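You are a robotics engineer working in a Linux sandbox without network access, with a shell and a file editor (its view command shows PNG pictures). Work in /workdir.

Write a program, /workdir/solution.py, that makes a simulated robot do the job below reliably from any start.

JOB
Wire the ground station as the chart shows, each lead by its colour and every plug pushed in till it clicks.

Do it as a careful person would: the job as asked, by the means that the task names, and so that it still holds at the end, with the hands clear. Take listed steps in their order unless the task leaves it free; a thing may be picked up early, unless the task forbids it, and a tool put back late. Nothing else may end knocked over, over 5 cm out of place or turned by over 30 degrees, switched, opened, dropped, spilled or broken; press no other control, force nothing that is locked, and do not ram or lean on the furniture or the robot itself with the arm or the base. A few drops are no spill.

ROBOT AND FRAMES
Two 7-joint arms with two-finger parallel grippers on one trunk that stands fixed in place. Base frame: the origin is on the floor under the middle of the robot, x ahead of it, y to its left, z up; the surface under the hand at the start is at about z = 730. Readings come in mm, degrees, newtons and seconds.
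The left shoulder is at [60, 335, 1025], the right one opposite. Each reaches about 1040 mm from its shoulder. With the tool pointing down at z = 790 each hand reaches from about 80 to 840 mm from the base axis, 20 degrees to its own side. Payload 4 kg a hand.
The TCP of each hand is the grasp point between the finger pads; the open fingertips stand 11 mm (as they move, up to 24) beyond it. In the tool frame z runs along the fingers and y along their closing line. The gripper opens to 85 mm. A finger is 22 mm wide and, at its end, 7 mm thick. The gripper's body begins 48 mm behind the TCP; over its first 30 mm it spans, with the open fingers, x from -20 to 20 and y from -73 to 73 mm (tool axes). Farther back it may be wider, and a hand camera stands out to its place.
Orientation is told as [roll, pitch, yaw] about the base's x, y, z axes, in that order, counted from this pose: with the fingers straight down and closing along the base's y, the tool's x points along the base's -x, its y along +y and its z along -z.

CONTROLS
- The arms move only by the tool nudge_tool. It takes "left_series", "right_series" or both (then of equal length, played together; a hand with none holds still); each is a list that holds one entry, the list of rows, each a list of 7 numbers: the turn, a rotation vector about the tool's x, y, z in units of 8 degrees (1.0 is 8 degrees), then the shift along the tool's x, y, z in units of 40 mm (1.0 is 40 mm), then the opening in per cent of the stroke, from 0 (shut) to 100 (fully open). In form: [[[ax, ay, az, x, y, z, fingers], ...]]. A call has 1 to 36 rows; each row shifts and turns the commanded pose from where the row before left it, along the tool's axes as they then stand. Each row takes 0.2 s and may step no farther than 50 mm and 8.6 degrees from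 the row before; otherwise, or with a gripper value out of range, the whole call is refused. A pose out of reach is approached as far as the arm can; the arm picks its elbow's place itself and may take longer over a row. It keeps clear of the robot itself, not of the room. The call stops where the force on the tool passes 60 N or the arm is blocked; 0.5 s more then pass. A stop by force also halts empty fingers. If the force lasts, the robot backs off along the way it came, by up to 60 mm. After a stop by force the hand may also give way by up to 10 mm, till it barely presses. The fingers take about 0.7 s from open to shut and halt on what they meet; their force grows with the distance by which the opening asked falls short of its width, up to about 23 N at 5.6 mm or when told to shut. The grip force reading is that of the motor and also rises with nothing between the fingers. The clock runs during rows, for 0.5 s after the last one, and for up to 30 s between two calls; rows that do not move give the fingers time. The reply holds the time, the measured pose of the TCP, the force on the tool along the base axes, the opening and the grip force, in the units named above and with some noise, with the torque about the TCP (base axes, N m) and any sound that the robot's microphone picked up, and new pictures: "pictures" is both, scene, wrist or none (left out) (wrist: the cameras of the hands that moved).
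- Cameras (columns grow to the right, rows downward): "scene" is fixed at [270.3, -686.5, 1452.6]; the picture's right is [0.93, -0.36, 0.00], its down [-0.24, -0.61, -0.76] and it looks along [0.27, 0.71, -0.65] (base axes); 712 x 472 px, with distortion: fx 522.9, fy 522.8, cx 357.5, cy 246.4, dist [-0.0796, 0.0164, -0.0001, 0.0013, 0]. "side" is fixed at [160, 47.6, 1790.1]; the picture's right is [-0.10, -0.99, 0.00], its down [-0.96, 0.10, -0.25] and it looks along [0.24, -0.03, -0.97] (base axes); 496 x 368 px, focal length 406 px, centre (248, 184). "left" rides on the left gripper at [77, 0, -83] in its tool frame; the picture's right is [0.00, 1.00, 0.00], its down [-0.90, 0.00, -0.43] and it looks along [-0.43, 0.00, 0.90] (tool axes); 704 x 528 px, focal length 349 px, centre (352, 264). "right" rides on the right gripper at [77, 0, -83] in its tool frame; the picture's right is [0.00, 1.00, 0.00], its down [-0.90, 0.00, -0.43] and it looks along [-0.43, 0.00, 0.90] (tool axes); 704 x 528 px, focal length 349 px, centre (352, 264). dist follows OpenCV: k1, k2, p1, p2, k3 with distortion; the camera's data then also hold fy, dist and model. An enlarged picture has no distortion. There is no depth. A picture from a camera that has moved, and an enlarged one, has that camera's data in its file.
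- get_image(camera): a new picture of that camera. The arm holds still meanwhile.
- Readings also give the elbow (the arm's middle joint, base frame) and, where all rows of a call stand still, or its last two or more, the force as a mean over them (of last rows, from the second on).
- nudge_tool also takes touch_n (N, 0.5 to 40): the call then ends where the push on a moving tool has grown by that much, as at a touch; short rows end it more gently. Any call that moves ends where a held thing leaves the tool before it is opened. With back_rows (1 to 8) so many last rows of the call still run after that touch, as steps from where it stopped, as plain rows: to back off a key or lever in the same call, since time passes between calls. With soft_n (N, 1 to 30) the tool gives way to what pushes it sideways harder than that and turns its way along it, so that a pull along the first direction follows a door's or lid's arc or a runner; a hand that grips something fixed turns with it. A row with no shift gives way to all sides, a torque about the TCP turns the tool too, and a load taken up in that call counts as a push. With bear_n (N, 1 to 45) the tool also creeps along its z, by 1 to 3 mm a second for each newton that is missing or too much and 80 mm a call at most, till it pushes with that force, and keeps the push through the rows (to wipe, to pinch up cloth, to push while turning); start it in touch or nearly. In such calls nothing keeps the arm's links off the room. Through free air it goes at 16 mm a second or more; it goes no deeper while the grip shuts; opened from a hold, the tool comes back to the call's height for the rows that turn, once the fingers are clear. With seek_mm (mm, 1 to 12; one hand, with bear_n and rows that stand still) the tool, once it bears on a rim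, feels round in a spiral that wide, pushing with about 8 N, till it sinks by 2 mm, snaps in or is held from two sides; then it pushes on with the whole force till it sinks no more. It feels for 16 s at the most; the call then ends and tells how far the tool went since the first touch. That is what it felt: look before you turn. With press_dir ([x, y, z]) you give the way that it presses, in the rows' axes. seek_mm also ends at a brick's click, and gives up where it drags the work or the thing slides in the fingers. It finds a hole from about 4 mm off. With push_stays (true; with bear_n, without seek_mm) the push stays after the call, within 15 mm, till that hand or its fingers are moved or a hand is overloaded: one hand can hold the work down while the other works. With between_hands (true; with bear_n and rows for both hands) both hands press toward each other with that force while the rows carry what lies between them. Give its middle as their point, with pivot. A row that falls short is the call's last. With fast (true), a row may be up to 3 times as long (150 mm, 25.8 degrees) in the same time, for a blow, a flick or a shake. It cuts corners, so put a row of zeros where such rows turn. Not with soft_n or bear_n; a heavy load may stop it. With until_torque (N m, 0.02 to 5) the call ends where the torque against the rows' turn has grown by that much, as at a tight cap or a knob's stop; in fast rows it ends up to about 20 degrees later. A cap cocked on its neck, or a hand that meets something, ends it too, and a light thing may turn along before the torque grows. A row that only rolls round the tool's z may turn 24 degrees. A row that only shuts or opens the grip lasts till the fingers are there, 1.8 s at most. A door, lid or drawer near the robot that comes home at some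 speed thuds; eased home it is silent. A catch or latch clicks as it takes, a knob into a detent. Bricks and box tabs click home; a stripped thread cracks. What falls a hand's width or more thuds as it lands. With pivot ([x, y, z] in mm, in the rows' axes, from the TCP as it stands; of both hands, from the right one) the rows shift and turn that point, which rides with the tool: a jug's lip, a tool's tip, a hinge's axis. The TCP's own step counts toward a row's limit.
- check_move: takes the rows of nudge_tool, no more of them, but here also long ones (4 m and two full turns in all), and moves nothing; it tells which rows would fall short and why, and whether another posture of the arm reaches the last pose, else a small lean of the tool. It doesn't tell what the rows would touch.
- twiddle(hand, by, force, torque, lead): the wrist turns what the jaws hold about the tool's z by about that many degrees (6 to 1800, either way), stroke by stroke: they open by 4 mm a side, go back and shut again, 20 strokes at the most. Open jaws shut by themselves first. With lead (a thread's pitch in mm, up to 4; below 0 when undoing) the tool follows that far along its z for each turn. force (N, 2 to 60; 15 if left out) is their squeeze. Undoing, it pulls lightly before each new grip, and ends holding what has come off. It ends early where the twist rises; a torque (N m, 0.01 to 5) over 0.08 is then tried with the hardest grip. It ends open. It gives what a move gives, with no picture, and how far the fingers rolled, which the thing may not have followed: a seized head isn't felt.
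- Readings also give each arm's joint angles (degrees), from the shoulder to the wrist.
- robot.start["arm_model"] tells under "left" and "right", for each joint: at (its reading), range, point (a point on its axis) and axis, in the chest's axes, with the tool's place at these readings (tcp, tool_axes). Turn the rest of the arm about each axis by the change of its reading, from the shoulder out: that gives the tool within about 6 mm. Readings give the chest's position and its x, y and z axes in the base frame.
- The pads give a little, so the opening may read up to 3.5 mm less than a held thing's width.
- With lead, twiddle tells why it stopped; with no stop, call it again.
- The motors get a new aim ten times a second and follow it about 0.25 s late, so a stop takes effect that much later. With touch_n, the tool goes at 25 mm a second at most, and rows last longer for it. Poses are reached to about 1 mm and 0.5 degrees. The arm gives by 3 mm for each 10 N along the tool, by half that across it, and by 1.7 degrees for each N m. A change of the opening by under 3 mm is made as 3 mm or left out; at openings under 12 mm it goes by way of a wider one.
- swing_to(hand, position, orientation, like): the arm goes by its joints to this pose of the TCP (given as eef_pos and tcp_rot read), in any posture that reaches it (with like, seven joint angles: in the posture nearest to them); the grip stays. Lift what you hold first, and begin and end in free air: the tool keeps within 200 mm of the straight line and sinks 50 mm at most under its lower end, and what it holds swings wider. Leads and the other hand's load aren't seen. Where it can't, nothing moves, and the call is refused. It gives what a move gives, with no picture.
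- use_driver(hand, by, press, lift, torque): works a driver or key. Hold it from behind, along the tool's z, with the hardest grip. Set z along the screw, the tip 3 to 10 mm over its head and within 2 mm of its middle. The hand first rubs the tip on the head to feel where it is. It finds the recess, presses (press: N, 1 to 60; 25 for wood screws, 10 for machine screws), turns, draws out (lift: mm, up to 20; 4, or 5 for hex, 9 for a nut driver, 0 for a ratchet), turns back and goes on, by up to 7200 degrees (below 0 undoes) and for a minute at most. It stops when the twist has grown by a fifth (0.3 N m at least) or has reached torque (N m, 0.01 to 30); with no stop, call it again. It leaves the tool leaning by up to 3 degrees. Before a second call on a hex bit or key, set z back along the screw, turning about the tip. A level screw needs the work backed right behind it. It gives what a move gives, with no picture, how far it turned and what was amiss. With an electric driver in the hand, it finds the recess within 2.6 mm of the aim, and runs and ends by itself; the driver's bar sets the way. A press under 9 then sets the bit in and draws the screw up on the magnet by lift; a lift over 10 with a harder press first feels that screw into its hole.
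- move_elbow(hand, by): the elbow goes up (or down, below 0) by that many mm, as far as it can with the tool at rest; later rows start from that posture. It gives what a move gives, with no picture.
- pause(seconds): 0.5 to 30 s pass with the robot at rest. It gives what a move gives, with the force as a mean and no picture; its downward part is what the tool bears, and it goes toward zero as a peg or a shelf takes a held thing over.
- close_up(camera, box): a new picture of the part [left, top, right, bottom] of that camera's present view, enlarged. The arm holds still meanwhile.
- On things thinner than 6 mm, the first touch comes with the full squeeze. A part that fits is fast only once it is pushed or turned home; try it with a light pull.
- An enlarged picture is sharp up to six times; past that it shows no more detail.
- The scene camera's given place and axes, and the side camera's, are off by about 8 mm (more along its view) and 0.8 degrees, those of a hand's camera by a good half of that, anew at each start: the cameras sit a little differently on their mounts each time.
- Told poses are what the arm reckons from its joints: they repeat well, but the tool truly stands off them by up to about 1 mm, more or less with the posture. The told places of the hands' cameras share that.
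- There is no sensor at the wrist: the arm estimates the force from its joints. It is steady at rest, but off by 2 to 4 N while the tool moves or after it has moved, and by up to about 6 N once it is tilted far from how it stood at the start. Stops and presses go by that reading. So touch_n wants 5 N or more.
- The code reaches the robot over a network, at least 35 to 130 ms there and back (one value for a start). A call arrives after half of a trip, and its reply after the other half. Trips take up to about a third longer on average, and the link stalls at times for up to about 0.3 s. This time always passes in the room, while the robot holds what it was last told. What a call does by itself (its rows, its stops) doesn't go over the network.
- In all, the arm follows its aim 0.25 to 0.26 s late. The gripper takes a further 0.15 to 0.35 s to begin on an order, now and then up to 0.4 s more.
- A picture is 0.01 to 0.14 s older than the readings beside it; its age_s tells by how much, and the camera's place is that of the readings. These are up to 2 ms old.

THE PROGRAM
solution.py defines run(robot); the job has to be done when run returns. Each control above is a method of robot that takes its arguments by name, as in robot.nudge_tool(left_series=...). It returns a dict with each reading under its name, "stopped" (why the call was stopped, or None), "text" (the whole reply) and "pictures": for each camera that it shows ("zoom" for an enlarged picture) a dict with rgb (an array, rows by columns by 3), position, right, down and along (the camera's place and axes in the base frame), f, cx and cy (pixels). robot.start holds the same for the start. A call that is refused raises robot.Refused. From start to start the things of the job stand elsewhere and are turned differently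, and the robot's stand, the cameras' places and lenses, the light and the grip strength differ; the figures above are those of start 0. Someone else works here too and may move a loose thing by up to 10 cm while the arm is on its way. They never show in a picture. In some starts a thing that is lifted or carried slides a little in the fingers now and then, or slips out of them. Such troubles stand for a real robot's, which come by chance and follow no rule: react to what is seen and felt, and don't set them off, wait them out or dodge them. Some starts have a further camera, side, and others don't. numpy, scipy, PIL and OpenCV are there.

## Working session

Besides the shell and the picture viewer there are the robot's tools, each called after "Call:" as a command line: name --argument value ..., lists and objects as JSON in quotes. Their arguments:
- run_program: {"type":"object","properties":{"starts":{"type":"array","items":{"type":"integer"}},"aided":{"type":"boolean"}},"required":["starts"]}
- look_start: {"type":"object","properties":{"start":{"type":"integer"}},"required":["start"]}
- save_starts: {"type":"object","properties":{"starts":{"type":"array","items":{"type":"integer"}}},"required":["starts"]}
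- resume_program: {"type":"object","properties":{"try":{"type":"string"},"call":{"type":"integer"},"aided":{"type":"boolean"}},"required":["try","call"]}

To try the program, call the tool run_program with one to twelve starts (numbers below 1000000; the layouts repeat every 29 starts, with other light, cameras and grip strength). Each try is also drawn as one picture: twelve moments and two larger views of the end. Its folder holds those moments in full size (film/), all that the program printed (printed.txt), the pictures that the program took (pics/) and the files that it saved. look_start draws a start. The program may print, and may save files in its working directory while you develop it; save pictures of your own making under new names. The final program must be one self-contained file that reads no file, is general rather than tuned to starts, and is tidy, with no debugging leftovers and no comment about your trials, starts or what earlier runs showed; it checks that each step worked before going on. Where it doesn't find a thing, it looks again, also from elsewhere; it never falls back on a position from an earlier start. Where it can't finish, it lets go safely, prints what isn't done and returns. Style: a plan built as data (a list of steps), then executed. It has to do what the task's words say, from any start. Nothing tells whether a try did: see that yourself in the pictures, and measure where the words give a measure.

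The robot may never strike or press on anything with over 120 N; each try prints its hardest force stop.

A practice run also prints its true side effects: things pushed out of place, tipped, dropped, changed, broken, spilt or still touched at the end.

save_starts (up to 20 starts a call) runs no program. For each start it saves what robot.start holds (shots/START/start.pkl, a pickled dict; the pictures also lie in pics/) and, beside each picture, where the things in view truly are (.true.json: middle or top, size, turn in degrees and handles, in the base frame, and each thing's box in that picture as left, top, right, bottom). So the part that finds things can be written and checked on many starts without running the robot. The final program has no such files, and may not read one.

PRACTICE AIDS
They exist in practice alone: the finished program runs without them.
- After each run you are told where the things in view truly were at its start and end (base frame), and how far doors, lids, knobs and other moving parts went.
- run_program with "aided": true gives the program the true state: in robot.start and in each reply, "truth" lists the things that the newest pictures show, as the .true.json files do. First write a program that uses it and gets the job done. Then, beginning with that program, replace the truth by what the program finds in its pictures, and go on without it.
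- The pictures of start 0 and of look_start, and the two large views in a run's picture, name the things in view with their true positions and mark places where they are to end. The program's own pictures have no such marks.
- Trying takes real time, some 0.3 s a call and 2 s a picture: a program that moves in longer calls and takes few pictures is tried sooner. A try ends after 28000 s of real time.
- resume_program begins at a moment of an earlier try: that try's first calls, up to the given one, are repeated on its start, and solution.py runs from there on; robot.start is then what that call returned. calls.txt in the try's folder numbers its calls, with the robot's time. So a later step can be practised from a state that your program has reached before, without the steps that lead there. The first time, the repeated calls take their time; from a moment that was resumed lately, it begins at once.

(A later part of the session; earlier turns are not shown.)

```bash
cd /workdir; cat src/d_plan.py
```

```text
# ---------------------------------------------------------------- what lies on the table

End = namedtuple("End", "colour socket plug cord covers")

# A place for the fingers: so far behind the front of a plug's body, aside from its middle and lifted over
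# cords that lie beside it. The retreat is how far the plug must be drawn back from under a cord at its front.
Place = namedtuple("Place", "penalty back aside opening lift retreat", defaults=(0.0, 0.0))

CROWDED = 45.0           # a place for the fingers with this penalty has something in their way
BARRED = 1000.0          # one with this penalty would catch a cord that hangs in the air
CORD = 4.0               # a cord's thickness


def is_long(colour):
    """Whether a lead has so much slack that it hardly binds the others."""
    return LEADS[colour].cord > 500


def flat(plug, level=0.0):
    return pose((*plug[:2, 3], level), yaw=heading(plug))


def finger_prints(plug, width, back, aside, opening, thickness):
    """The points of the table that the fingers come down on and sweep while they shut."""
    xs = BODY - back + np.arange(-13, 12.1, 1.5)
    points = [lattice(xs, side * np.arange(width / 2 + 3, opening / 2 + side * aside + thickness, 1.0), [0])
              for side in (1, -1)]
    return apply(flat(plug), np.concatenate([part.reshape(-1, 3) for part in points]))


def finger_places(plug, lead, sight, wired):
    """Ways to set the fingers down round a plug, the clearest first."""
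    ground = Ground([sight], plug[:2, 3] - 50, np.minimum(plug[:2, 3] + 50, (-1, np.inf)), 0.7)
    local = apply(inv(flat(plug, 6)), ground.points)
    x, y = local[..., 0], abs(local[..., 1])
    own = box_distance(local, (-TAIL - 8, -2.5, -9), (BODY + lead.pin, 2.5, 9)) < 2.5
    own |= box_distance(local, (-BODY, -lead.width / 2, -9), (BODY, lead.width / 2, 9)) < 2.5
    own = ndimage.binary_dilation(own, iterations=3) & (ground.maps[lead.colour] > 0.2) | own
    taken = ndimage.binary_opening((np.max([ground.maps[colour] for colour in LEADS], 0) > 0.5) & ~own, iterations=2)
    bodies = ground.distance_from(ground.distance_from(~taken) > 4) < 4.5
    from_cords, from_bodies = ground.distance_from(taken), ground.distance_from(bodies)
    on_top = ndimage.binary_opening((other_leads(ground.maps, lead.colour) > 0.6) & (ground.maps[lead.colour] < 0.4))
    on_top &= (abs(x) < BODY - 1) & (y < lead.width / 2 - 1)
    crossing = x[(x > 0) & (x < BODY + lead.pin + 4) & (y < lead.width / 2 + 1) & (taken | on_top)]
    retreat = BODY + lead.pin + 10 - np.percentile(crossing, 10) if len(crossing) > 12 else 0.0
    hanging = taken & (retreat > 0)
    for socket, colour in wired.items():
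        hanging |= taken & (ground.maps[colour] > 0.5) & (norm(ground.points - socket_point(socket), axis=-1) < 150)
    from_hanging = ground.distance_from(hanging)
    places = []
    for back, (aside, play) in itertools.product((18, 21, 15, 24, 12), ((0, 13), (0, 8), (2.5, 12), (-2.5, 12))):
        opening = lead.width + play
        prints = finger_prints(plug, lead.width, back, aside, opening, 7.5)
        to_cords, to_hanging = ground.read(from_cords, prints), ground.read(from_hanging, prints)
        to_bodies = ground.read(from_bodies, finger_prints(plug, lead.width, back, aside, opening, 14))
        penalty = abs(back - 18) * 0.6 + 13 - play + abs(aside) + CROWDED * (on_top & (abs(x - BODY + back) < 13)).any()
        penalty += BARRED * (to_hanging.min() < 0.2)
        for lift, gaps in ((0.0, np.append(to_cords, to_bodies)), (CORD, np.append(to_hanging, to_bodies))):
            crowding = 3 * max(3 - gaps.min(), 0) + (gaps < 0.2).sum() + CROWDED * (gaps.min() < 0.2)
            places.append(Place(penalty + crowding + 6 * lift, back, aside, opening, lift, retreat))
    return sorted(places)


class Survey:
    """The loose ends of the leads and the room between them, from pictures taken from above."""

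    def __init__(self, sights, wired, phantoms):
        self.sights, self.wired, self.phantoms = sights, wired, phantoms
        self.ground = ground = Ground(sights, (-400, -950), (-1, 340), 1.25)
        self.leads = {colour: ndimage.binary_opening(ground.maps[colour] > 0.5) for colour in LEADS}
        covered = ndimage.binary_dilation(np.any(list(self.leads.values()), 0), iterations=2)
        top = covered | (ground.maps["table"] > 0.5)
        self.inland = ground.distance_from(ndimage.binary_opening(~top, iterations=5))
        self.ends = [end for colour in CHART for end in self.loose_ends(colour)]

    def sight_of(self, plug):
        """The sight that shows a plug and its cord most steeply."""
        point = apply(plug, (-TAIL, 0, 0))
        return min(self.sights, key=lambda sight: norm(sight.view.eye - point) + 1e3 * (
            sight.view.sample(sight.usable, point[None, None]).item() < 0.5 and plug[2, 3] < SOCKET_Z))

    def room(self, colour, long_too=True):
        """The distance of each place from the other leads."""
        masks = [mask for other, mask in self.leads.items() if other != colour and (long_too or not is_long(other))]
        return self.ground.distance_from(np.any(masks, 0))

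    def loose_ends(self, colour):
        """A lead's ends that are in no socket yet. One whose plug is hidden is traced from the other end."""
        free = [socket for socket in CHART[colour] if socket not in self.wired]
        if not free:
            return []
        plugs = [plug for score, plug in self.ground.plugs(colour, len(free) + len(self.phantoms))
                 if score > 0.72 and all(norm(plug[:3, 3] - point) > 10 for point in self.phantoms)][:len(free)]
        anchors = plugs + [plug_before(socket_point(socket), 0) for socket in CHART[colour] if socket in self.wired]
        found = [(plug, self.sight_of(plug), trace_cord(self.sight_of(plug), colour, plug)) for plug in plugs]
        if anchors and len(plugs) < len(free):
            sight = self.sight_of(anchors[0])
            found.append((None, sight, trace_cord(sight, colour, anchors[0])[::-1]))
        found.sort(key=lambda item: -item[2][0, 1])
        return [End(colour, socket, plug, cord, covers(sight, colour, cord))
                for socket, (plug, sight, cord) in zip(free, found)]

    def is_loose(self, colour):
        return any(socket not in self.wired for socket in CHART[colour])

    def is_half_wired(self, colour):
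        return sum(socket in self.wired for socket in CHART[colour]) == 1

    @staticmethod
    def pinned_by(end):
        """The leads that would be lifted or looped if this end's plug were taken up."""
        return [other for other, distance in end.covers.items()
                if distance < (45 if is_long(other) else 150 if is_long(end.colour) else np.inf)]

    def is_trapped(self, end):
        """Whether this end has to be drawn out from under another lead before its plug can be taken up."""
        return any(end.covers[other] < 45 or not self.is_loose(other) for other in self.pinned_by(end))

    def awkwardness(self, end):
        """What speaks against wiring this end next."""
        if end.plug is None:
            return 250.0
        place = finger_places(end.plug, LEADS[end.colour], self.sight_of(end.plug), self.wired)[0]
        left, right = (SOCKETS[socket].y for socket in CHART[end.colour])
        zones = [(left, left), (right, right)] if is_long(end.colour) else [(right, left)]
        shaded = sum(low - 25 < other.cord[3, 1] < high + 25 and other.cord[3, 0] > -150
                     for other in self.ends if other.colour != end.colour for low, high in zones)
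        outward = (SOCKETS[end.socket].y - end.plug[1, 3]) * (1 if end.socket == CHART[end.colour][0] else -1)
        return (sum(200 - 0.1 * end.covers[other] if self.is_loose(other) else 100 for other in self.pinned_by(end))
                + 20 * sum(map(self.is_loose, end.covers))
                + (60 if place.penalty > CROWDED else 25 if place.lift else 0)
                + 9 * shaded + 5 * is_long(end.colour)
                + (-8 if self.is_half_wired(end.colour) else -np.tanh(outward / 50)))

    def resting_places(self, end, plug, uses):
        """Free places of the table where a plug would lie handy for its socket, as (cost, pose), the best first.

        The uses count how often each place has been tried. A stiff cord turns a plug that is let go, so it is
        best laid in line with the cord that trails behind it.
        """
        room = np.minimum(self.room(end.colour), self.inland)
        outline = lattice(np.arange(-30, 25, 4), np.arange(-24, 25, 4), [0]).reshape(-1, 3)
        spans = [[SOCKETS[socket].y for socket in CHART[other]] for other in CHART
                 if other != end.colour and not is_long(other)]
        spots = []
        outward = 30 if end.socket == CHART[end.colour][0] else -30
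        for x, aside in itertools.product((-36, -48, -62, -80, -105), range(-120, 121, 15)):
            y = SOCKETS[end.socket].y + aside
            moved = norm((x, y) - plug[:2, 3])
            shaded = any(right - 25 < y < left + 25 for left, right in spans)
            trailing = np.clip(heading(plug) + 0.3 * (y - plug[1, 3]), -35, 35)
            for yaw in [trailing] + [yaw for yaw in (0, outward) if abs(yaw - trailing) > 15]:
                spot = pose((x, y, LEADS[end.colour].height / 2), yaw=yaw)
                gaps = self.ground.read(room, apply(spot, outline))
                if (moved > 10 or abs(wrapped(heading(plug) - yaw)) > 25) and not self.is_taut(end, TAIL, spot[:3, 3]):
                    spots.append((0.05 * (moved + abs(aside) + abs(x + 70)) + 0.2 * abs(yaw - trailing) + 8 * shaded
                                  + max(8 - gaps.min(), 0) + 0.5 * (gaps < 1).sum() + 4 * uses[x, y], spot))
        return sorted(spots, key=lambda item: item[0])

    def is_taut(self, end, distance, points):
        """Whether the point so far along a lead would pull at its wired other end if brought to these places."""
        tails = [socket_point(socket) - (BODY + TAIL, 0, 0) for socket in CHART[end.colour] if socket in self.wired]
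        free = 0.92 * (LEADS[end.colour].cord + BODY + TAIL - distance) - 18
        return np.any([norm(points - tail, axis=-1) > free for tail in tails], 0)

    def pulls(self, end):
        """Ways to draw a plug into the open by its cord, as (cost, place to pinch, shift), the best first.

        A cord is neither limp nor rigid, so a pull is judged by what it would do to both kinds.
        """
        read, chain = self.ground.read, end.cord[:85:4] * (1, 1, 0)
        room, from_short = self.room(end.colour), self.room(end.colour, long_too=False)
        whole = not is_long(end.colour) and not self.is_half_wired(end.colour)
        other_socket = next(socket for socket in CHART[end.colour] if socket != end.socket)
        shifts = np.array([apply(pose(yaw=yaw), (length, 0, 0))
                           for yaw in range(0, 360, 20) for length in (45, 75, 110, 150)])
        margins = np.minimum(read(self.inland, chain) - 3, 25)

        def plug_cost(middle, front, socket):
            yaw = abs(np.degrees(np.arctan2((front - middle)[:, 1], (front - middle)[:, 0])))
            return (1.5 * np.maximum(32 - read(room, middle), 0) + 2 * np.maximum(35 - read(self.inland, middle), 0)
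                    + np.maximum(front[:, 0] + 45, 0) + 0.15 * np.maximum(yaw - 45, 0)
                    + 0.06 * norm(middle[:, :2] - (-85, SOCKETS[socket].y), axis=1))

        def outcome_cost(chains, index):
            moving = chains if whole else chains[:, :index + 3]
            points = np.concatenate([moving[:, 1:] * part + moving[:, :-1] * (1 - part) for part in (0, 0.33, 0.67)], 1)
            return (plug_cost(chains[:, 1], chains[:, 0], end.socket)
                    + (0.6 * plug_cost(chains[:, -2], chains[:, -1], other_socket) if whole else 0)
                    + 4 * np.maximum(16 - read(from_short, points).min(1), 0)
                    + 4 * np.maximum(margins[:moving.shape[1]] - read(self.inland, moving), 0).max(1))

        options = []
        for index in range(3, min(len(chain) - (3 if whole else 6), 14)):
            along = chain[index - 1] - chain[index + 1]
            site = pose(chain[index], yaw=np.degrees(np.arctan2(along[1], along[0])))
            gaps = read(np.minimum(room, self.inland), finger_prints(site, CORD, BODY, 0, 22, 9))
            limp, rigid = dragged(chain, index, shifts), chain + shifts[:, None]
            swept = chain[index] + shifts[:, None] * np.linspace(0.2, 1, 14)[:, None]
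            costs = (3 * max(5 - gaps.min(), 0) + 2 * (gaps < 0.5).sum() + 1.5 * index + 0.03 * norm(shifts, axis=1)
                     + (outcome_cost(limp, index) + outcome_cost(rigid, index)) / 2
                     + 2 * np.maximum(20 - read(from_short, swept).min(1), 0)
                     + 0.4 * np.maximum(15 - read(room, swept).min(1), 0))
            usable = ((norm(limp[:, 1] - chain[1], axis=1) > 25)
                      & (read(self.inland, swept).min(1) > margins[index] - 5)
                      & ~self.is_taut(end, 4 * LINK * index, swept[:, -1]))
            options += [(costs[k], site, shifts[k]) for k in np.argsort(costs + 1e4 * ~usable)[:4] if usable[k]]
        return sorted(options, key=lambda option: option[0])


# ---------------------------------------------------------------- planning a move

HOVER = 45.0             # how far above its hold the hand takes its last look at a plug
CARRY_Z = 62.0           # a plug at this height passes over those that are plugged in
STAND_OFF = 14.0         # from the pin's tip to the unit while the plug is measured in the fingers
WIRING_LEANS = (25, 16, 30, 35, 28, 6, 40)       # the fingers' lean on a plug that is pushed in, the handiest first

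Hold = namedtuple("Hold", "tool opening penalty retreat")
Move = namedtuple("Move", "arm hold way target cost")


def hold_pose(plug, place, lean, flipped):
    """The tool pose whose fingertips just clear the table and straddle a plug at a place."""
    angle = np.radians(lean)
    height = 1.0 + place.lift + FINGER * np.cos(angle) + FINGER_HALF * abs(np.sin(angle))
    return (flat(plug) @ pose((BODY - place.back, place.aside, 0), yaw=180 * flipped)
            @ hand_pose((-(height - 6.5) * np.tan(angle), 0, height), lean=lean))


def approaches(tool):
    """Ways from the travel height down to a low pose: upright, or along the fingers."""
    hover = backed(tool, HOVER)
    far = backed(tool, (TRAVEL_Z - tool[2, 3]) / -tool[2, 2])
    return [[raised(hover, TRAVEL_Z), hover, tool], [far, hover, tool]]


def carry_way(tool, grip, retreat, target):
    """The way of a tool that draws its plug back, lifts it, carries it over and lowers it to a pose."""
    start = tool @ grip @ pose((-retreat, 0, 1))
    return [part @ inv(grip) for part in (start, raised(start, CARRY_Z), raised(target, CARRY_Z), target)]


def stand_off(socket, lead, grip):
    """Where a held plug is measured: before its socket, and so low that the camera sees the two apart."""
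    ray = np.array([BODY, 0, lead.height / 2]) - apply(inv(grip), CAMERA)
    drop = 16 + lead.height / 2 + (lead.pin + STAND_OFF) * ray[2] / ray[0]
    return shifted(plug_before(socket_point(socket), lead.pin + STAND_OFF), (0, 0, -np.clip(drop, 4, 19)))


def upright(grip):
    """The turn of a plug between flat fingers: only its pitch about their closing line is free."""
    axis = grip[:3, 0] * (1, 0, 1) / np.hypot(grip[0, 0], grip[2, 0])
    across = np.array([0.0, np.sign(grip[1, 1]), 0.0])
    turn = np.eye(4)
    turn[:3, :3] = np.stack([axis, across, np.cross(axis, across)], 1)
    return turn


class Planner:
    """Finds moves that the arms can reach and at which the grippers clear the units and the wired plugs."""

    def __init__(self, cell, wired):
        self.cell, self.wired = cell, wired

    def wired_boxes(self, but=None):
        return [(socket_point(name) - (BODY + TAIL + 10, LEADS[colour].width / 2, 12),
                 socket_point(name) + (0, LEADS[colour].width / 2, 7))
                for name, colour in self.wired.items() if name != but]

    def is_clear(self, way, opening, but=None):
        return clearance(way, opening, UNITS + self.wired_boxes(but)) > 3

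    def holds(self, plug, places, leans, flips):
        """The holds on a plug at which the gripper touches nothing else, with the ways down to them."""
        for place, lean, flipped in itertools.product(places, leans, flips):
            tool = hold_pose(plug, place, lean, flipped)
            ways = [way for way in approaches(tool) if self.is_clear(way, place.opening)]
            if ways:
                turned = max(abs(heading(tool @ DOWN)) - 60, 0)
                penalty = place.penalty + 2 * leans.index(lean) + turned / 15
                yield Hold(tool, place.opening, penalty, place.retreat), ways

    def moves(self, hold, ways, onward, target=None, cost=0.0):
        """The arms that can take a hold and then follow a way, the cost growing as their reach gets tight."""
        for arm, way in itertools.product(self.cell.arms, ways):
            margin = arm.reach_margin(way + onward)
            if margin > 0:
                across = -arm.sign * np.mean([apply(self.cell.frame, tool[:3, 3])[1] for tool in (way[-1], onward[-1])])
                strain = max(28 - margin, 0) / 5 + max(5 - margin, 0)
                yield Move(arm, hold, way + onward, target, cost + hold.penalty + strain + max(across, -50) / 40)

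    def wiring_moves(self, plug, lead, socket, places):
        """Moves that take a plug from where it lies into its socket."""
        home = plug_before(socket_point(socket), 0)
        for hold, ways in self.holds(plug, [place for place in places if not place.lift][:8], WIRING_LEANS, [False]):
            grip = inv(hold.tool) @ flat(plug, lead.height / 2)
            grip[1, 3] = 0
            onward = carry_way(hold.tool, grip, hold.retreat, stand_off(socket, lead, grip))
            onward += [part @ inv(grip) for part in (shifted(home, (-lead.pin - 3, 0, 0)), home)]
            if self.is_clear(onward, lead.width + 4):
                tightness = 2 * max(7 - clearance(onward[-1:], lead.width, UNITS), 0)
                yield from self.moves(hold, ways, onward + [backed(onward[-1], HOVER)], cost=tightness)

    def laying_moves(self, holds, plug, lead, spot, cost):
        """Moves that take a plug by one of the holds and lay it down at a spot."""
        for hold, ways in holds:
            onward = carry_way(hold.tool, inv(hold.tool) @ flat(plug, lead.height / 2), hold.retreat, spot)
            onward.append(backed(onward[-1], HOVER))
            if self.is_clear(onward, hold.opening):
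                yield from self.moves(hold, ways, onward, spot, cost)

    def shifting_moves(self, plug, lead, socket, places, spots):
        """Moves that only bring a plug to a spot from which it can go straight into its socket."""
        holds = list(self.holds(plug, places, (0, 10, -10, 22, -22), [False, True]))
        free = [Place(0, 18, 0, lead.width + 13)]

        def candidates():
            for cost, spot in spots if holds else ():
                wiring = list(self.wiring_moves(shifted(spot, (-8, 0, 0)), lead, socket, free))
                laying = wiring and list(self.laying_moves(holds, plug, lead, spot, cost))
                if laying:
                    yield wiring, laying

        handy = (laying for wiring, laying in itertools.islice(candidates(), 36) if self.first_feasible(wiring, 2))
        return sum(itertools.islice(handy, 3), [])

    def pulling_moves(self, pulls):
        """Moves that pinch a cord and draw it along the table."""
        for cost, site, shift in pulls:
            for hold, ways in self.holds(site, [Place(0, BODY, 0, 22)], [0, 8, -8], [False, True]):
                onward = [hold.tool, shifted(hold.tool, shift), backed(shifted(hold.tool, shift), HOVER)]
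                if self.is_clear(onward, hold.opening):
                    yield from self.moves(hold, ways, onward, shift, cost)

    def pushing_moves(self, socket, gap):
        """Moves that take hold of a plug which stands so far out of its socket."""
        opening, plug = LEADS[self.wired[socket]].width + 13, plug_before(socket_point(socket), gap)
        for rank, lean in enumerate(WIRING_LEANS):
            tool = shifted(hold_pose(plug, Place(0, 23, 0, opening), lean, False), (0, 0, SOCKET_Z - 10))
            onward = [shifted(tool, (gap + 3, 0, 0))]
            ways = [way for way in approaches(tool) if self.is_clear(way + onward, opening, but=socket)]
            yield from self.moves(Hold(tool, opening, 2 * rank, 0), ways, onward)

    def first_feasible(self, moves, checks=6):
        """The cheapest of the moves that the robot's own check lets through; so many kinds are checked for an arm."""
        moves = sorted(moves, key=lambda move: move.cost)
        for arm in dict.fromkeys(move.arm for move in moves):
            self.cell.make_room(arm)
            kinds = {}
            for move in moves:
                if move.arm is arm:
                    kind = (*np.round(move.hold.tool[:3, :3].ravel(), 1), round(move.way[0][0, 3] / 30))
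                    kinds.setdefault(kind, move)
            move = arm.first_within_reach(list(kinds.values())[:checks])
            if move is not None:
                note("move", arm.side, "lean", np.degrees(np.arcsin(move.hold.tool[2, 0])), "yaw", heading(move.hold.tool @ DOWN),
                     "cost", move.cost, "open", move.hold.opening, move.target if np.ndim(move.target) < 2 else (move.target[:3, 3], heading(move.target)))
                return move
        return None
```

```bash
cd /workdir; cat src/c_robot.py src/z_debug.py
```

```text
# ---------------------------------------------------------------- the robot

STROKE = 85.0
FINGER = 24.0            # how far the nearly shut fingertips stand beyond the TCP
FINGER_HALF = 11.0
WRIST = 310.0            # from the TCP back to the wrist's middle
WRIST_REACH = (244.0, 727.0)
POSTURE = [-15, 28, -60, 70, 25, 95, 143]        # joint angles with the elbow up and outward; both arms mirror them
CAMERA = (77.0, 0.0, -83.0)
TRAVEL_Z = 225.0         # a TCP at this height is above everything on the table's near half
DOWN = np.diag([-1.0, 1.0, -1.0, 1.0])
PUSH = np.array([0.99, 0.0, 0.14])       # into the units' fronts, a little upward as the arm sags under a push


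def hand_pose(position, yaw=0.0, lean=0.0):
    """The tool pointing down, its fingers swung forward by the lean."""
    return pose(position, pitch=-lean, yaw=yaw) @ DOWN


def backed(tool, distance):
    return tool @ pose((0, 0, -distance))


def raised(tool, level):
    return shifted(tool, (0, 0, max(level - tool[2, 3], 0)))


@lru_cache
def gripper_points(opening):
    """Points on the gripper's skin, in the tool frame."""
    half = opening / 2
    boxes = [((-11, 0, -15), (11, half + 7, FINGER)), ((-11, 0, -18), (11, half + 14, 15)),
             ((-15, 0, -35), (15, half + 34, -20)), ((-19, 0, -55), (19, max(half + 44, 58), -35)),
             ((-20, 0, -85), (20, max(half + 53, 64), -55)), ((-38, 0, -230), (38, 38, -105)),
             ((-54, 0, -124), (-30, 20, -88)), ((64, 0, -118), (99, 20, -87)), ((38, 0, -175), (82, 45, -138))]
    points = []
    for low, high in boxes:
        grid = lattice(*[np.linspace(a, b, int(np.ceil((b - a) / 13)) + 1) for a, b in zip(low, high)]).reshape(-1, 3)
        points.append(grid[((grid == high) | (grid == low) & [True, False, True]).any(1)])
    points = np.concatenate(points)
    return np.concatenate([points, points * [1, -1, 1]])


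def clearance(way, opening, boxes):
    """The least distance between the gripper and any of the boxes along a way."""
    skin = gripper_points(opening)
    points = np.concatenate([apply(tool, skin) for tool in way[:1] + sampled(way, 8, 6)])
    least = 30.0
    for low, high in boxes:
        near = np.all((points > np.subtract(low, 30)) & (points < np.add(high, 30)), axis=1)
        least = box_distance(points[near], low, high).min(initial=least)
    return float(least)


class Arm:
    """One arm with its gripper and camera; poses are in the station frame."""

    def __init__(self, cell, side):
        self.cell, self.side = cell, side
        self.sign = 1.0 if side == "left" else -1.0
        start = cell.robot.start
        self.opening = min(start[side + "_gripper_width"], STROKE)
        self.unwound = False         # whether the arm has been brought into its best posture since the last survey
        self.squint = 0.0            # how far aside from the fingers' middle the camera sees what they hold
        self.shoulder = np.add(start["chest position"], (60.0, 333.0 * self.sign, 0.0))

    def read(self, name):
        return self.cell.reading[f"{self.side}_{name}"]

    @property
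    def pose(self):
        return inv(self.cell.frame) @ pose(self.read("eef_pos"), *self.read("tcp_rot")) @ DOWN

    @property
    def force(self):
        return np.array(self.read("contact_force")) @ self.cell.frame[:3, :3]

    @property
    def parking(self):
        return inv(self.cell.frame) @ hand_pose((400, 580 * self.sign, 1060))

    def is_at(self, tool, distance=5.0, angle=3.0):
        return norm(self.pose[:3, 3] - tool[:3, 3]) < distance and norm(turn_between(self.pose, tool)) < angle

    def reach_margin(self, way):
        """How far the wrist stays within the range of distances that the elbow allows."""
        wrists = [(self.cell.frame @ backed(tool, WRIST))[:3, 3] for tool in way[:1] + sampled(way, 15, 6)]
        distances = norm(np.array(wrists) - self.shoulder, axis=1)
        return float(min(distances.min() - WRIST_REACH[0], WRIST_REACH[1] - distances.max()))

    def rows(self, way, step=45.0, turn=8.0):
        poses = [self.pose] + sampled([self.pose] + list(way), step, turn)
        return [[*(turn_between(first, second) / 8).tolist(), *((inv(first) @ second)[:3, 3] / 40).tolist(),
                 100 * self.opening / STROKE] for first, second in zip(poses, poses[1:])]

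    def still(self, count):
        return [[0.0] * 6 + [100 * self.opening / STROKE]] * count

    def route(self, tool):
        """The way to a pose at the travel height. A long one leads round the front, to keep the elbow off the trunk."""
        front = inv(self.cell.frame) @ hand_pose((490, 100 * self.sign, 1040))
        crosses = self.sign * self.pose[1, 3] - 150 > self.sign * front[1, 3] > self.sign * tool[1, 3]
        return [front, tool] if crosses else [tool]

    def can_follow(self, way):
        rows = self.rows(self.route(way[0]) + way[1:], 400, 90)
        try:
            reply = self.cell.robot.check_move(**{self.side + "_series": [rows]})
        except self.cell.robot.Refused:
            return False
        note("check", self.side, reply["text"][:200])
        return "every row is in reach" in reply["text"]

    def first_within_reach(self, moves):
        """The first of the moves that the robot's own check lets through, if need be from the arm's best posture."""
        if self.unwound or not self.is_wound():
            move = next((move for move in moves if self.can_follow(move.way)), None)
            if move is not None or self.unwound:
                return move
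        self.unwind()
        return self.first_within_reach(moves)

    def move(self, way, step=45.0, rest=0, **options):
        """Follow a way; tells whether the arm got through without being stopped."""
        return self.cell.play({self: self.rows(way, step) + self.still(rest)}, **options)

    def travel(self, way, step=45.0, rest=0):
        if not self.move(way, step, rest):
            raise Trouble(f"the {self.side} hand was stopped on its way")
        self.arrive(way[-1], step)

    def arrive(self, tool, step, **options):
        """See that a move has ended at its pose, and finish it if it fell a little short."""
        if not self.is_at(tool) and self.is_at(tool, 40, 15):
            self.move([tool], step, 2, **options)
        if not self.is_at(tool):
            raise Trouble(f"the {self.side} hand did not get where it was sent")

    def settle(self, tool):
        """Take out what a longer move leaves of error."""
        for _ in range(2):
            if not self.is_at(tool, 0.35, 0.4):
                self.move([tool], rest=1)

    def set_fingers(self, opening):
        self.opening = min(opening, STROKE)
        self.cell.play({self: self.still(3)})

    def let_go(self):
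        if self.opening == 0:
            self.set_fingers(max(self.read("gripper_width"), 10) + 9)

    def press(self, force, rows=5):
        self.cell.play({self: self.still(rows)}, bear_n=force, press_dir=(PUSH @ self.pose[:3, :3]).tolist())

    def ease(self, idle):
        """Take the push off, so that the hand stands still when it lets go."""
        for _ in range(4):
            push = (idle - self.force)[0]
            if push < 4:
                return
            self.move([shifted(self.pose, (-push / 1.8, 0, 0))], step=4, rest=2)

    def swing(self, tool):
        """Go by the joints to a pose in free air, in a posture like the arm's best one."""
        target = self.cell.frame @ tool @ DOWN
        angles = Rotation.from_matrix(target[:3, :3]).as_euler("xyz", degrees=True)
        try:
            self.cell.take(self.cell.robot.swing_to(hand=self.side, position=target[:3, 3].tolist(),
                                                    orientation=angles.tolist(), like=POSTURE))
        except self.cell.robot.Refused as refusal:
            print(f"the {self.side} arm could not swing: {refusal}")

    def is_wound(self):
        """Whether the shoulder, the wrist or the hand has gone over to its other side, which cuts the arm's reach."""
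        angles = self.read("joint angles")
        note("  joints", self.side, angles)
        return min(angles[1], angles[5], angles[6]) < 0

    def unwind(self):
        """Bring the arm into its best posture, high above the table. A wrist changes sides where it is straight."""
        self.cell.make_room(self)
        rest = inv(self.cell.frame) @ hand_pose((480, 200 * self.sign, 1130))
        straight = inv(self.cell.frame) @ hand_pose((530, 300 * self.sign, 1160), lean=60)
        self.move([raised(self.pose, rest[2, 3] - 100), rest], rest=1)
        note("unwind", self.side, self.read("joint angles"))
        if self.pose[2, 3] > rest[2, 3] - 110:
            if self.read("joint angles")[5] < 0:
                self.swing(straight)
                note("straight", self.side, self.read("joint angles"))
            self.swing(rest)
            note("swung", self.side, self.read("joint angles"), self.pose[:3, 3] - rest[:3, 3])
        self.unwound = True

    def look(self, point=None, span=None):
        """A picture, or an enlarged one that is so many mm wide round a point."""
        robot = self.cell.robot
        if point is None:
            return self.cell.view(self.side, robot.get_image(camera=self.side)["pictures"][self.side])
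        lens = self.cell.lenses[self.side]
        lens.pose = self.pose @ self.cell.seats[self.side] @ self.cell.mounts[self.side]
        lens.eye = lens.pose[:3, 3]
        size = np.array(lens.rgb.shape[1::-1])
        box = size * np.clip(span * lens.scale(point) / size[0], 1 / 6, 1)
        corner = np.clip(lens.project(point) - box / 2, 0, size - box)
        reply = robot.close_up(camera=self.side, box=[int(round(v)) for v in (*corner, *(corner + box))])
        return self.cell.view(self.side, reply["pictures"]["zoom"])


class Cell:
    """The robot, with what has been learnt of its cameras and of the station's place."""

    def __init__(self, robot):
        self.robot, self.reading = robot, robot.start
        self.frame = pose((0, 0, TABLE_Z))
        self.clicks = 0
        self.arms = [Arm(self, "left"), Arm(self, "right")]
        self.mounts = {arm.side: np.eye(4) for arm in self.arms}
        self.lenses = {arm.side: self.view(arm.side, robot.start["pictures"][arm.side]) for arm in self.arms}
        self.seats = {arm.side: inv(arm.pose) @ self.lenses[arm.side].pose for arm in self.arms}
        self.tables = {side: np.array([150.0, 135.0, 110.0]) for side in self.mounts}

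    def view(self, side, picture):
        return View(picture, side, self.frame, self.mounts[side])

    def colours(self, view, usable, learn):
        """A view's colour maps. The table's hue is learnt from wide views, its brightness from each."""
        seen = table_colour(view, usable) if learn else None
        if seen is not None:
            self.tables[view.side] = seen
        return colour_maps(view, self.tables[view.side] * exposure(view, self.tables[view.side]))

    def take(self, reply):
        self.reading = reply
        heard = str(reply.get("heard", ""))
        self.clicks += "snap" in heard or "click" in heard
        note_reply(self, reply)

    def play(self, series, **options):
        """Play each arm's rows together; tells whether they ran to their end."""
        length = max(map(len, series.values()))
        series = {arm: rows + arm.still(length - len(rows)) for arm, rows in series.items()}
        for first in range(0, length, 36):
            try:
                self.take(self.robot.nudge_tool(
                    **{arm.side + "_series": [rows[first:first + 36]] for arm, rows in series.items()}, **options))
            except self.robot.Refused as refusal:
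                raise Trouble(f"a move was refused: {refusal}") from refusal
            if self.reading["stopped"]:
                return False
        return True

    def fly(self, targets, strict=True):
        """Bring empty hands to poses above the travel height, together."""
        targets = {arm: tool for arm, tool in targets.items() if not arm.is_at(tool, 3, 1)}
        if targets:
            self.play({arm: arm.rows([raised(arm.pose, TRAVEL_Z), tool]) + arm.still(1)
                       for arm, tool in targets.items()})
        for arm, tool in targets.items():
            if strict and not arm.is_at(tool, 15, 5):
                arm.move([tool], rest=1)
                if not arm.is_at(tool, 15, 5):
                    arm.swing(tool)

    def other(self, arm):
        return self.arms[arm is self.arms[0]]

    def make_room(self, arm):
        self.fly({self.other(arm): self.other(arm).parking})




# ================= development only =================
import pickle, time, traceback
np.set_printoptions(precision=1, suppress=True, linewidth=200)
DBG = dict(surveys=[], log=[], calls=0, pics=0, n=0, truth={}, fits=[], clock=0.0)
def _fmt(v):
    if isinstance(v, (float, np.floating)): return f"{v:.2f}"
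    if isinstance(v, tuple): return "(" + " ".join(_fmt(x) for x in v) + ")"
    return str(v)
def note(*a):
    DBG['log'].append(f"[{DBG['calls']:3d} {DBG['clock']:5.0f}] " + " ".join(_fmt(v) for v in a))
def note_reply(cell, r):
    DBG['clock'] = r['clock']
    if r['stopped'] or r.get('heard'): note("  reply", (r['stopped'] or '')[:110], r.get('heard', ''))
    extra = [l for l in r['text'].split('\n') if not l.startswith(('left_','right_','chest','clock','left j','right j','stopped','heard'))]
    if extra: note("  text", str(extra)[:240])
def _save(tag, im):
    DBG['n'] += 1
    cv2.imwrite(f"d{DBG['n']:03d}_{DBG['calls']:03d}_{tag}.jpg", im[..., ::-1], [1, 88])
def note_fit(sights, lead, guess, plug, edges, shares):
    view = sights[-1].view; _, scale, points, normals, found, good = edges[-1]
    im = np.ascontiguousarray(view.rgb.copy())
    for u in view.project(apply(plug, points)): cv2.circle(im, tuple(np.round(u).astype(int).tolist()), 1, (0, 255, 255), -1)
    for u, g in zip(found, good):
        if g: cv2.circle(im, tuple(np.round(u).astype(int).tolist()), 1, (255, 0, 255), -1)
    DBG['fit_im'] = im[::-1, ::-1]
    DBG['fits'].append(dict(calls=DBG['calls'], lead=tuple(lead), guess=guess, plug=plug, shares=shares,
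        views=[dict(pose=v.pose, focal=v.focal, centre=v.centre, side=v.side, rgb=cv2.imencode('.jpg', v.rgb, [1, 96])[1]) for v, _, _ in sights]))
def note_plug(tag, job, colour, plug, score, share):
    w = job.cell.frame @ plug @ pose(((LEADS[colour].pin - 10) / 2, 0, 0))
    T = [t for t in DBG['truth'].get('things', []) if t['name'] == colour + ' plug']
    err = ''
    if T:
        t = min(T, key=lambda t: norm(np.array(t['centre']) - w[:3, 3]))
        err = f"err {w[:3,3]-t['centre']} {wrapped(heading(w)-t['yaw']-90):.0f} tilt {t.get('tilt')}"
    note(tag, colour, plug[:3, 3], Rotation.from_matrix(plug[:3, :3]).as_euler('xyz', degrees=True), "score", float(score), "share", float(share), err)
    if 'fit_im' in DBG: _save(tag + '_' + colour, DBG['fit_im'])
def _ground_im(g):
    m = g.maps
    im = m['table'][..., None] * np.array([70, 60, 40]) + m['yellow'][..., None] * np.array([255, 255, 0]) + m['red'][..., None] * np.array([255, 0, 0]) + m['blue'][..., None] * np.array([0, 90, 255]) + m['white'][..., None] * 255
    return np.ascontiguousarray(im.clip(0, 255).astype(np.uint8))
def _px(g, p): return tuple(np.round((np.asarray(p)[:2] - g.low) / g.pitch).astype(int).tolist()[::-1])
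def _crop(im): return im[::-1, ::-1][:250, 70:930]
def note_survey(s):
    g = s.ground; im = _ground_im(g)
    for e in s.ends:
        for p in e.cord[::3]: cv2.circle(im, _px(g, p), 0, (0, 160, 0), -1)
        cv2.circle(im, _px(g, e.cord[0]), 3, (0, 255, 0) if e.plug is not None else (255, 0, 255), -1)
    _save('ground', _crop(im))
    DBG['surveys'].append(dict(calls=DBG['calls'], wired=dict(s.wired), views=[dict(pose=v.pose, focal=v.focal, centre=v.centre, side=v.side, rgb=cv2.imencode('.jpg', v.rgb, [1, 96])[1], usable=cv2.imencode('.png', u.astype(np.uint8))[1]) for v, _, u in s.sights]))
def note_pull(s, end, move):
    g = s.ground; im = _ground_im(g); p = apply(move.hold.tool, (0, 0, FINGER))
    cv2.arrowedLine(im, _px(g, p), _px(g, p + move.target), (0, 255, 255), 2)
    _save('ground_pull', _crop(im))
def note_seat(job, socket, gap):
    w = apply(job.cell.frame, socket_point(socket))
    T = [t for t in DBG['truth'].get('things', []) if t['name'].endswith(' plug')]
    note("gap", socket, gap, min(T, key=lambda t: norm(np.array(t['centre']) - w))['centre'] if T else '')
def note_exception(e):
    if not isinstance(e, Trouble): note(traceback.format_exc())
class _Spy:
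    def __init__(s, robot): s._r = robot; s.start = robot.start; s.Refused = robot.Refused
    def __getattr__(s, name):
        f = getattr(s._r, name)
        def call(**kw):
            DBG['calls'] += 1
            if DBG['calls'] > 1200: raise SystemExit('too many calls')
            r = f(**kw)
            if 'truth' in r and r.get('pictures'):
                t = r['truth']; DBG['truth'] = t if isinstance(t, dict) else {'things': t}
            return r
        return call
_run = run
def run(robot):
    t = time.process_time()
    try:
        _run(_Spy(robot))
    except SystemExit:
        print('DEV LIMIT')
    except Exception:
        note(traceback.format_exc()); raise
    finally:
        note("cpu", time.process_time() - t)
        open('log.txt', 'w').write("\n".join(DBG['log']) + "\n")
        pickle.dump(DBG['fits'], open('fits.pkl', 'wb')); pickle.dump(DBG['surveys'], open('surveys.pkl', 'wb'))
_print = print
def print(*a):
    note("PRINT", *a); _print(*a)
```

View /workdir/runs/037_start7043/film.png

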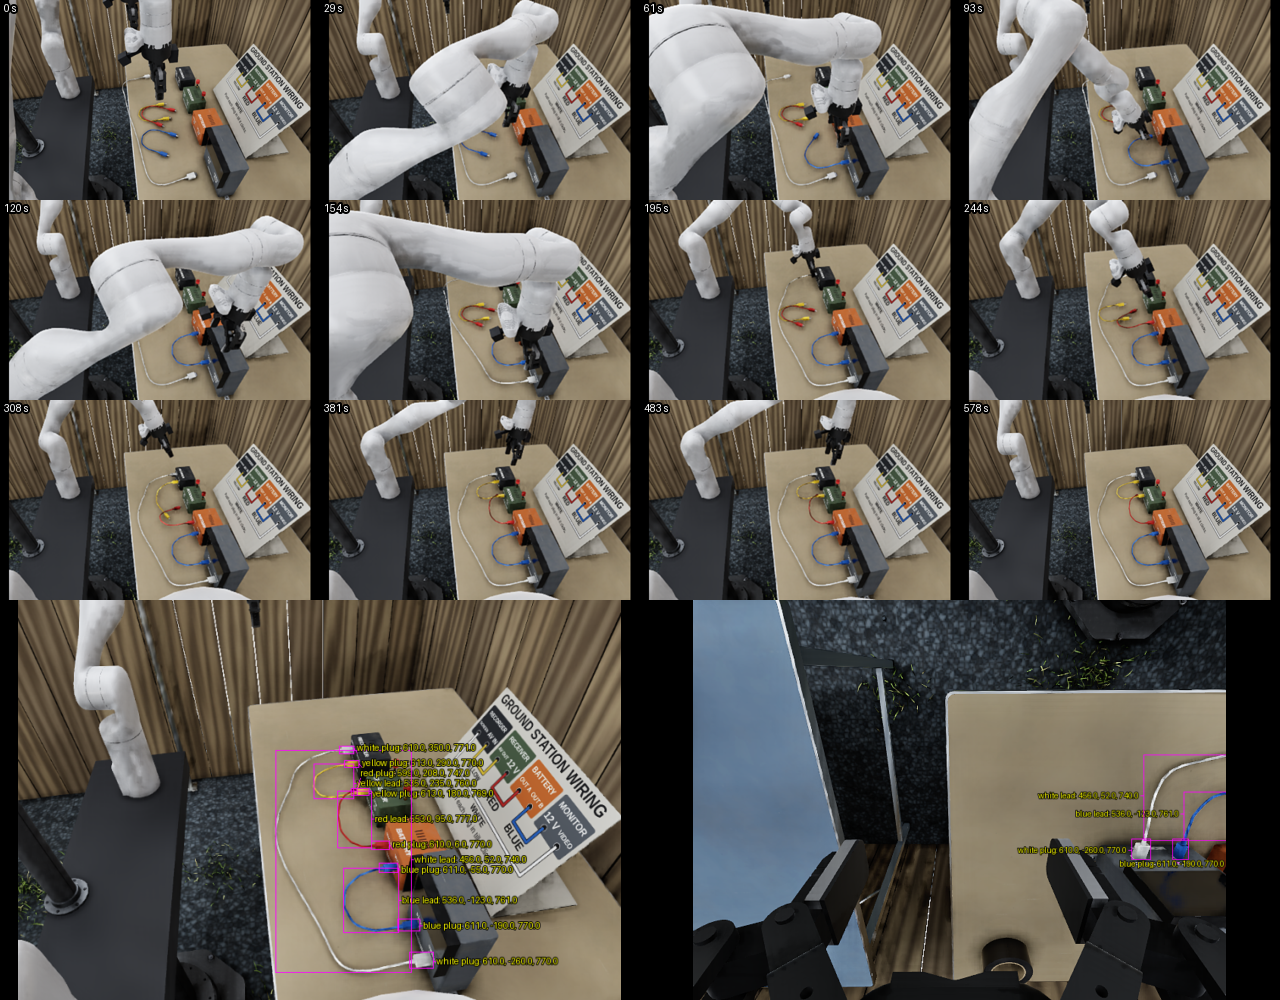

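```bash
cd /workdir; ls runs/037_start7043/pics/*.png | sed 's/.*\///' | tr '\n' ' '; echo; awk 'NR>=215 && NR<=345' runs/037_start7043/calls.txt | cut -c1-110 | head -140
```

```text
000_left.png 000_right.png 000_scene.png 000_side.png 002_left.png 003_right.png 005_left.png 006_right.png 009_left.png 010_right.png 012_left.png 013_right.png 015_left.png 016_right.png 019_left.png 020_right.png 023_left.png 024_right.png 026_left.png 027_right.png 030_zoom.png 035_zoom.png 040_zoom.png 050_zoom.png 052_left.png 053_right.png 056_left.png 057_right.png 060_zoom.png 065_zoom.png 070_zoom.png 082_zoom.png 084_left.png 085_right.png 088_left.png 089_right.png 092_zoom.png 098_zoom.png 103_zoom.png 115_zoom.png 117_left.png 118_right.png 120_left.png 121_right.png 124_zoom.png 128_zoom.png 134_zoom.png 145_zoom.png 147_left.png 148_right.png 151_left.png 152_right.png 154_zoom.png 159_zoom.png 164_zoom.png 175_zoom.png 177_left.png 178_right.png 180_left.png 181_right.png 184_zoom.png 188_zoom.png 193_zoom.png 201_zoom.png 214_zoom.png 227_zoom.png 229_left.png 230_right.png 232_left.png 233_right.png 235_zoom.png 240_zoom.png 244_zoom.png 256_zoom.png 258_left.png 259_right.png 261_left.png 262_right.png 265_zoom.png 267_left.png 268_right.png 270_left.png 271_right.png 273_zoom.png 276_left.png 277_right.png 279_left.png 280_right.png 282_zoom.png 284_left.png 285_right.png 287_left.png 288_right.png 290_zoom.png 293_left.png 294_right.png 296_left.png 297_right.png 299_zoom.png 301_left.png 302_right.png 304_left.png 305_right.png 307_zoom.png 310_zoom.png 312_zoom.png 314_left.png 315_right.png 317_left.png 318_right.png 320_zoom.png 322_left.png 323_right.png 325_left.png 326_right.png 329_zoom.png 331_left.png 332_right.png 334_left.png 335_right.png 337_zoom.png 339_left.png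 340_right.png 342_left.png 343_right.png 346_zoom.png 348_zoom.png 350_zoom.png 352_zoom.png 354_zoom.png 356_left.png 357_right.png 359_left.png 360_right.png 362_zoom.png 365_left.png 366_right.png 368_left.png 369_right.png 371_zoom.png 373_left.png 374_right.png 376_left.png 377_right.png 379_zoom.png 381_left.png 382_right.png 385_left.png 386_right.png 388_zoom.png 
215 361.8 s nudge_tool
216 363.3 s nudge_tool
217 365.1 s nudge_tool
218 367.0 s nudge_tool
219 369.1 s nudge_tool
220 371.5 s nudge_tool
221 371.5 s close_up
222 375.1 s nudge_tool
223 375.1 s get_image
224 375.1 s get_image
225 377.3 s nudge_tool
226 377.4 s get_image
227 377.4 s get_image
228 381.1 s nudge_tool
229 381.1 s close_up
230 388.4 s nudge_tool
231 388.5 s get_image
232 388.6 s get_image
233 390.9 s nudge_tool
234 390.9 s get_image
235 391.0 s get_image
236 394.5 s nudge_tool
237 394.5 s close_up
238 401.5 s nudge_tool
239 401.5 s get_image
240 401.6 s get_image
241 403.9 s nudge_tool
242 403.9 s get_image
243 404.0 s get_image
244 407.7 s nudge_tool
245 407.8 s close_up
246 415.5 s nudge_tool
247 415.5 s get_image
248 415.6 s get_image
249 417.9 s nudge_tool
250 417.9 s get_image
251 418.0 s get_image
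252 421.7 s nudge_tool
253 421.7 s close_up
254 429.4 s nudge_tool
255 429.4 s get_image
256 429.5 s get_image
257 432.4 s nudge_tool
258 432.4 s get_image
259 432.5 s get_image
260 436.1 s nudge_tool
261 436.2 s close_up
262 443.9 s nudge_tool
263 444.0 s get_image
264 444.0 s get_image
265 446.9 s nudge_tool
266 447.0 s get_image
267 447.1 s get_image
268 451.4 s nudge_tool
269 451.5 s close_up
270 457.8 s nudge_tool
271 457.9 s close_up
272 459.2 s nudge_tool
273 459.2 s close_up
274 463.4 s nudge_tool
275 463.4 s get_image
276 463.5 s get_image
277 465.8 s nudge_tool
278 465.8 s get_image
279 465.9 s get_image
280 469.6 s nudge_tool
281 469.6 s close_up
282 476.6 s nudge_tool
283 476.6 s get_image
284 476.7 s get_image
285 479.6 s nudge_tool
286 479.6 s get_image
287 479.7 s get_image
288 483.3 s nudge_tool
289 483.4 s close_up
290 491.4 s nudge_tool
291 491.5 s get_image
292 491.5 s get_image
293 493.9 s nudge_tool
294 493.9 s get_image
295 493.9 s get_image
296 498.2 s nudge_tool
297 498.3 s close_up
298 505.2 s nudge_tool
299 505.2 s get_image
300 505.3 s get_image
301 507.6 s nudge_tool
302 507.7 s get_image
303 507.7 s get_image
304 511.4 s nudge_tool
305 511.4 s close_up
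306 517.2 s nudge_tool
307 517.2 s close_up
308 521.1 s nudge_tool
309 521.2 s close_up
310 522.9 s nudge_tool
311 523.0 s close_up
312 524.4 s nudge_tool
313 524.4 s close_up
314 526.7 s nudge_tool
315 526.8 s get_image
316 526.8 s get_image
317 529.0 s nudge_tool
318 529.0 s get_image
319 529.1 s get_image
320 532.9 s nudge_tool
321 533.0 s close_up
322 540.5 s nudge_tool
323 540.6 s get_image
324 540.7 s get_image
325 543.6 s nudge_tool
326 543.6 s get_image
327 543.7 s get_image
328 547.9 s nudge_tool
329 548.0 s close_up
330 554.5 s nudge_tool
331 554.5 s get_image
332 554.6 s get_image
333 556.9 s nudge_tool
334 556.9 s get_image
335 557.0 s get_image
336 560.5 s nudge_tool
337 560.5 s close_up
338 567.8 s nudge_tool
339 567.8 s get_image
340 567.9 s get_image
341 570.8 s nudge_tool
342 570.8 s get_image
343 570.9 s get_image
344 574.4 s nudge_tool
345 574.5 s close_up
```

```bash
cd /workdir; P=runs/037_start7043/pics; python3 dev/mont.py /tmp/m1.png 4 400 $P/147_left.png $P/177_left.png $P/180_left.png $P/184_zoom.png $P/188_zoom.png $P/193_zoom.png $P/214_zoom.png $P/227_zoom.png $P/229_left.png $P/232_left.png $P/235_zoom.png $P/240_zoom.png $P/244_zoom.png $P/256_zoom.png $P/258_left.png $P/265_zoom.png; cat dev/mont.py
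```

```text
import sys, cv2, numpy as np
def mont(files, out, cols=3, w=640):
    ims=[]
    for f in files:
        im=cv2.imread(f) if isinstance(f,str) else f
        h=int(w*0.75)
        s=min(w/im.shape[1],h/im.shape[0])
        im=cv2.resize(im,None,fx=s,fy=s,interpolation=cv2.INTER_AREA if s<1 else cv2.INTER_CUBIC)
        c=np.zeros((h,w,3),np.uint8); c[:im.shape[0],:im.shape[1]]=im[:h,:w]
        if isinstance(f,str): cv2.putText(c,f.split('/')[-1],(4,16),0,0.5,(0,255,255),1)
        ims.append(c)
    while len(ims)%cols: ims.append(np.zeros_like(ims[0]))
    cv2.imwrite(out,np.vstack([np.hstack(ims[i:i+cols]) for i in range(0,len(ims),cols)]),[1,92])
if __name__=='__main__':
    mont(sys.argv[4:],sys.argv[1],int(sys.argv[2]),int(sys.argv[3]))
```

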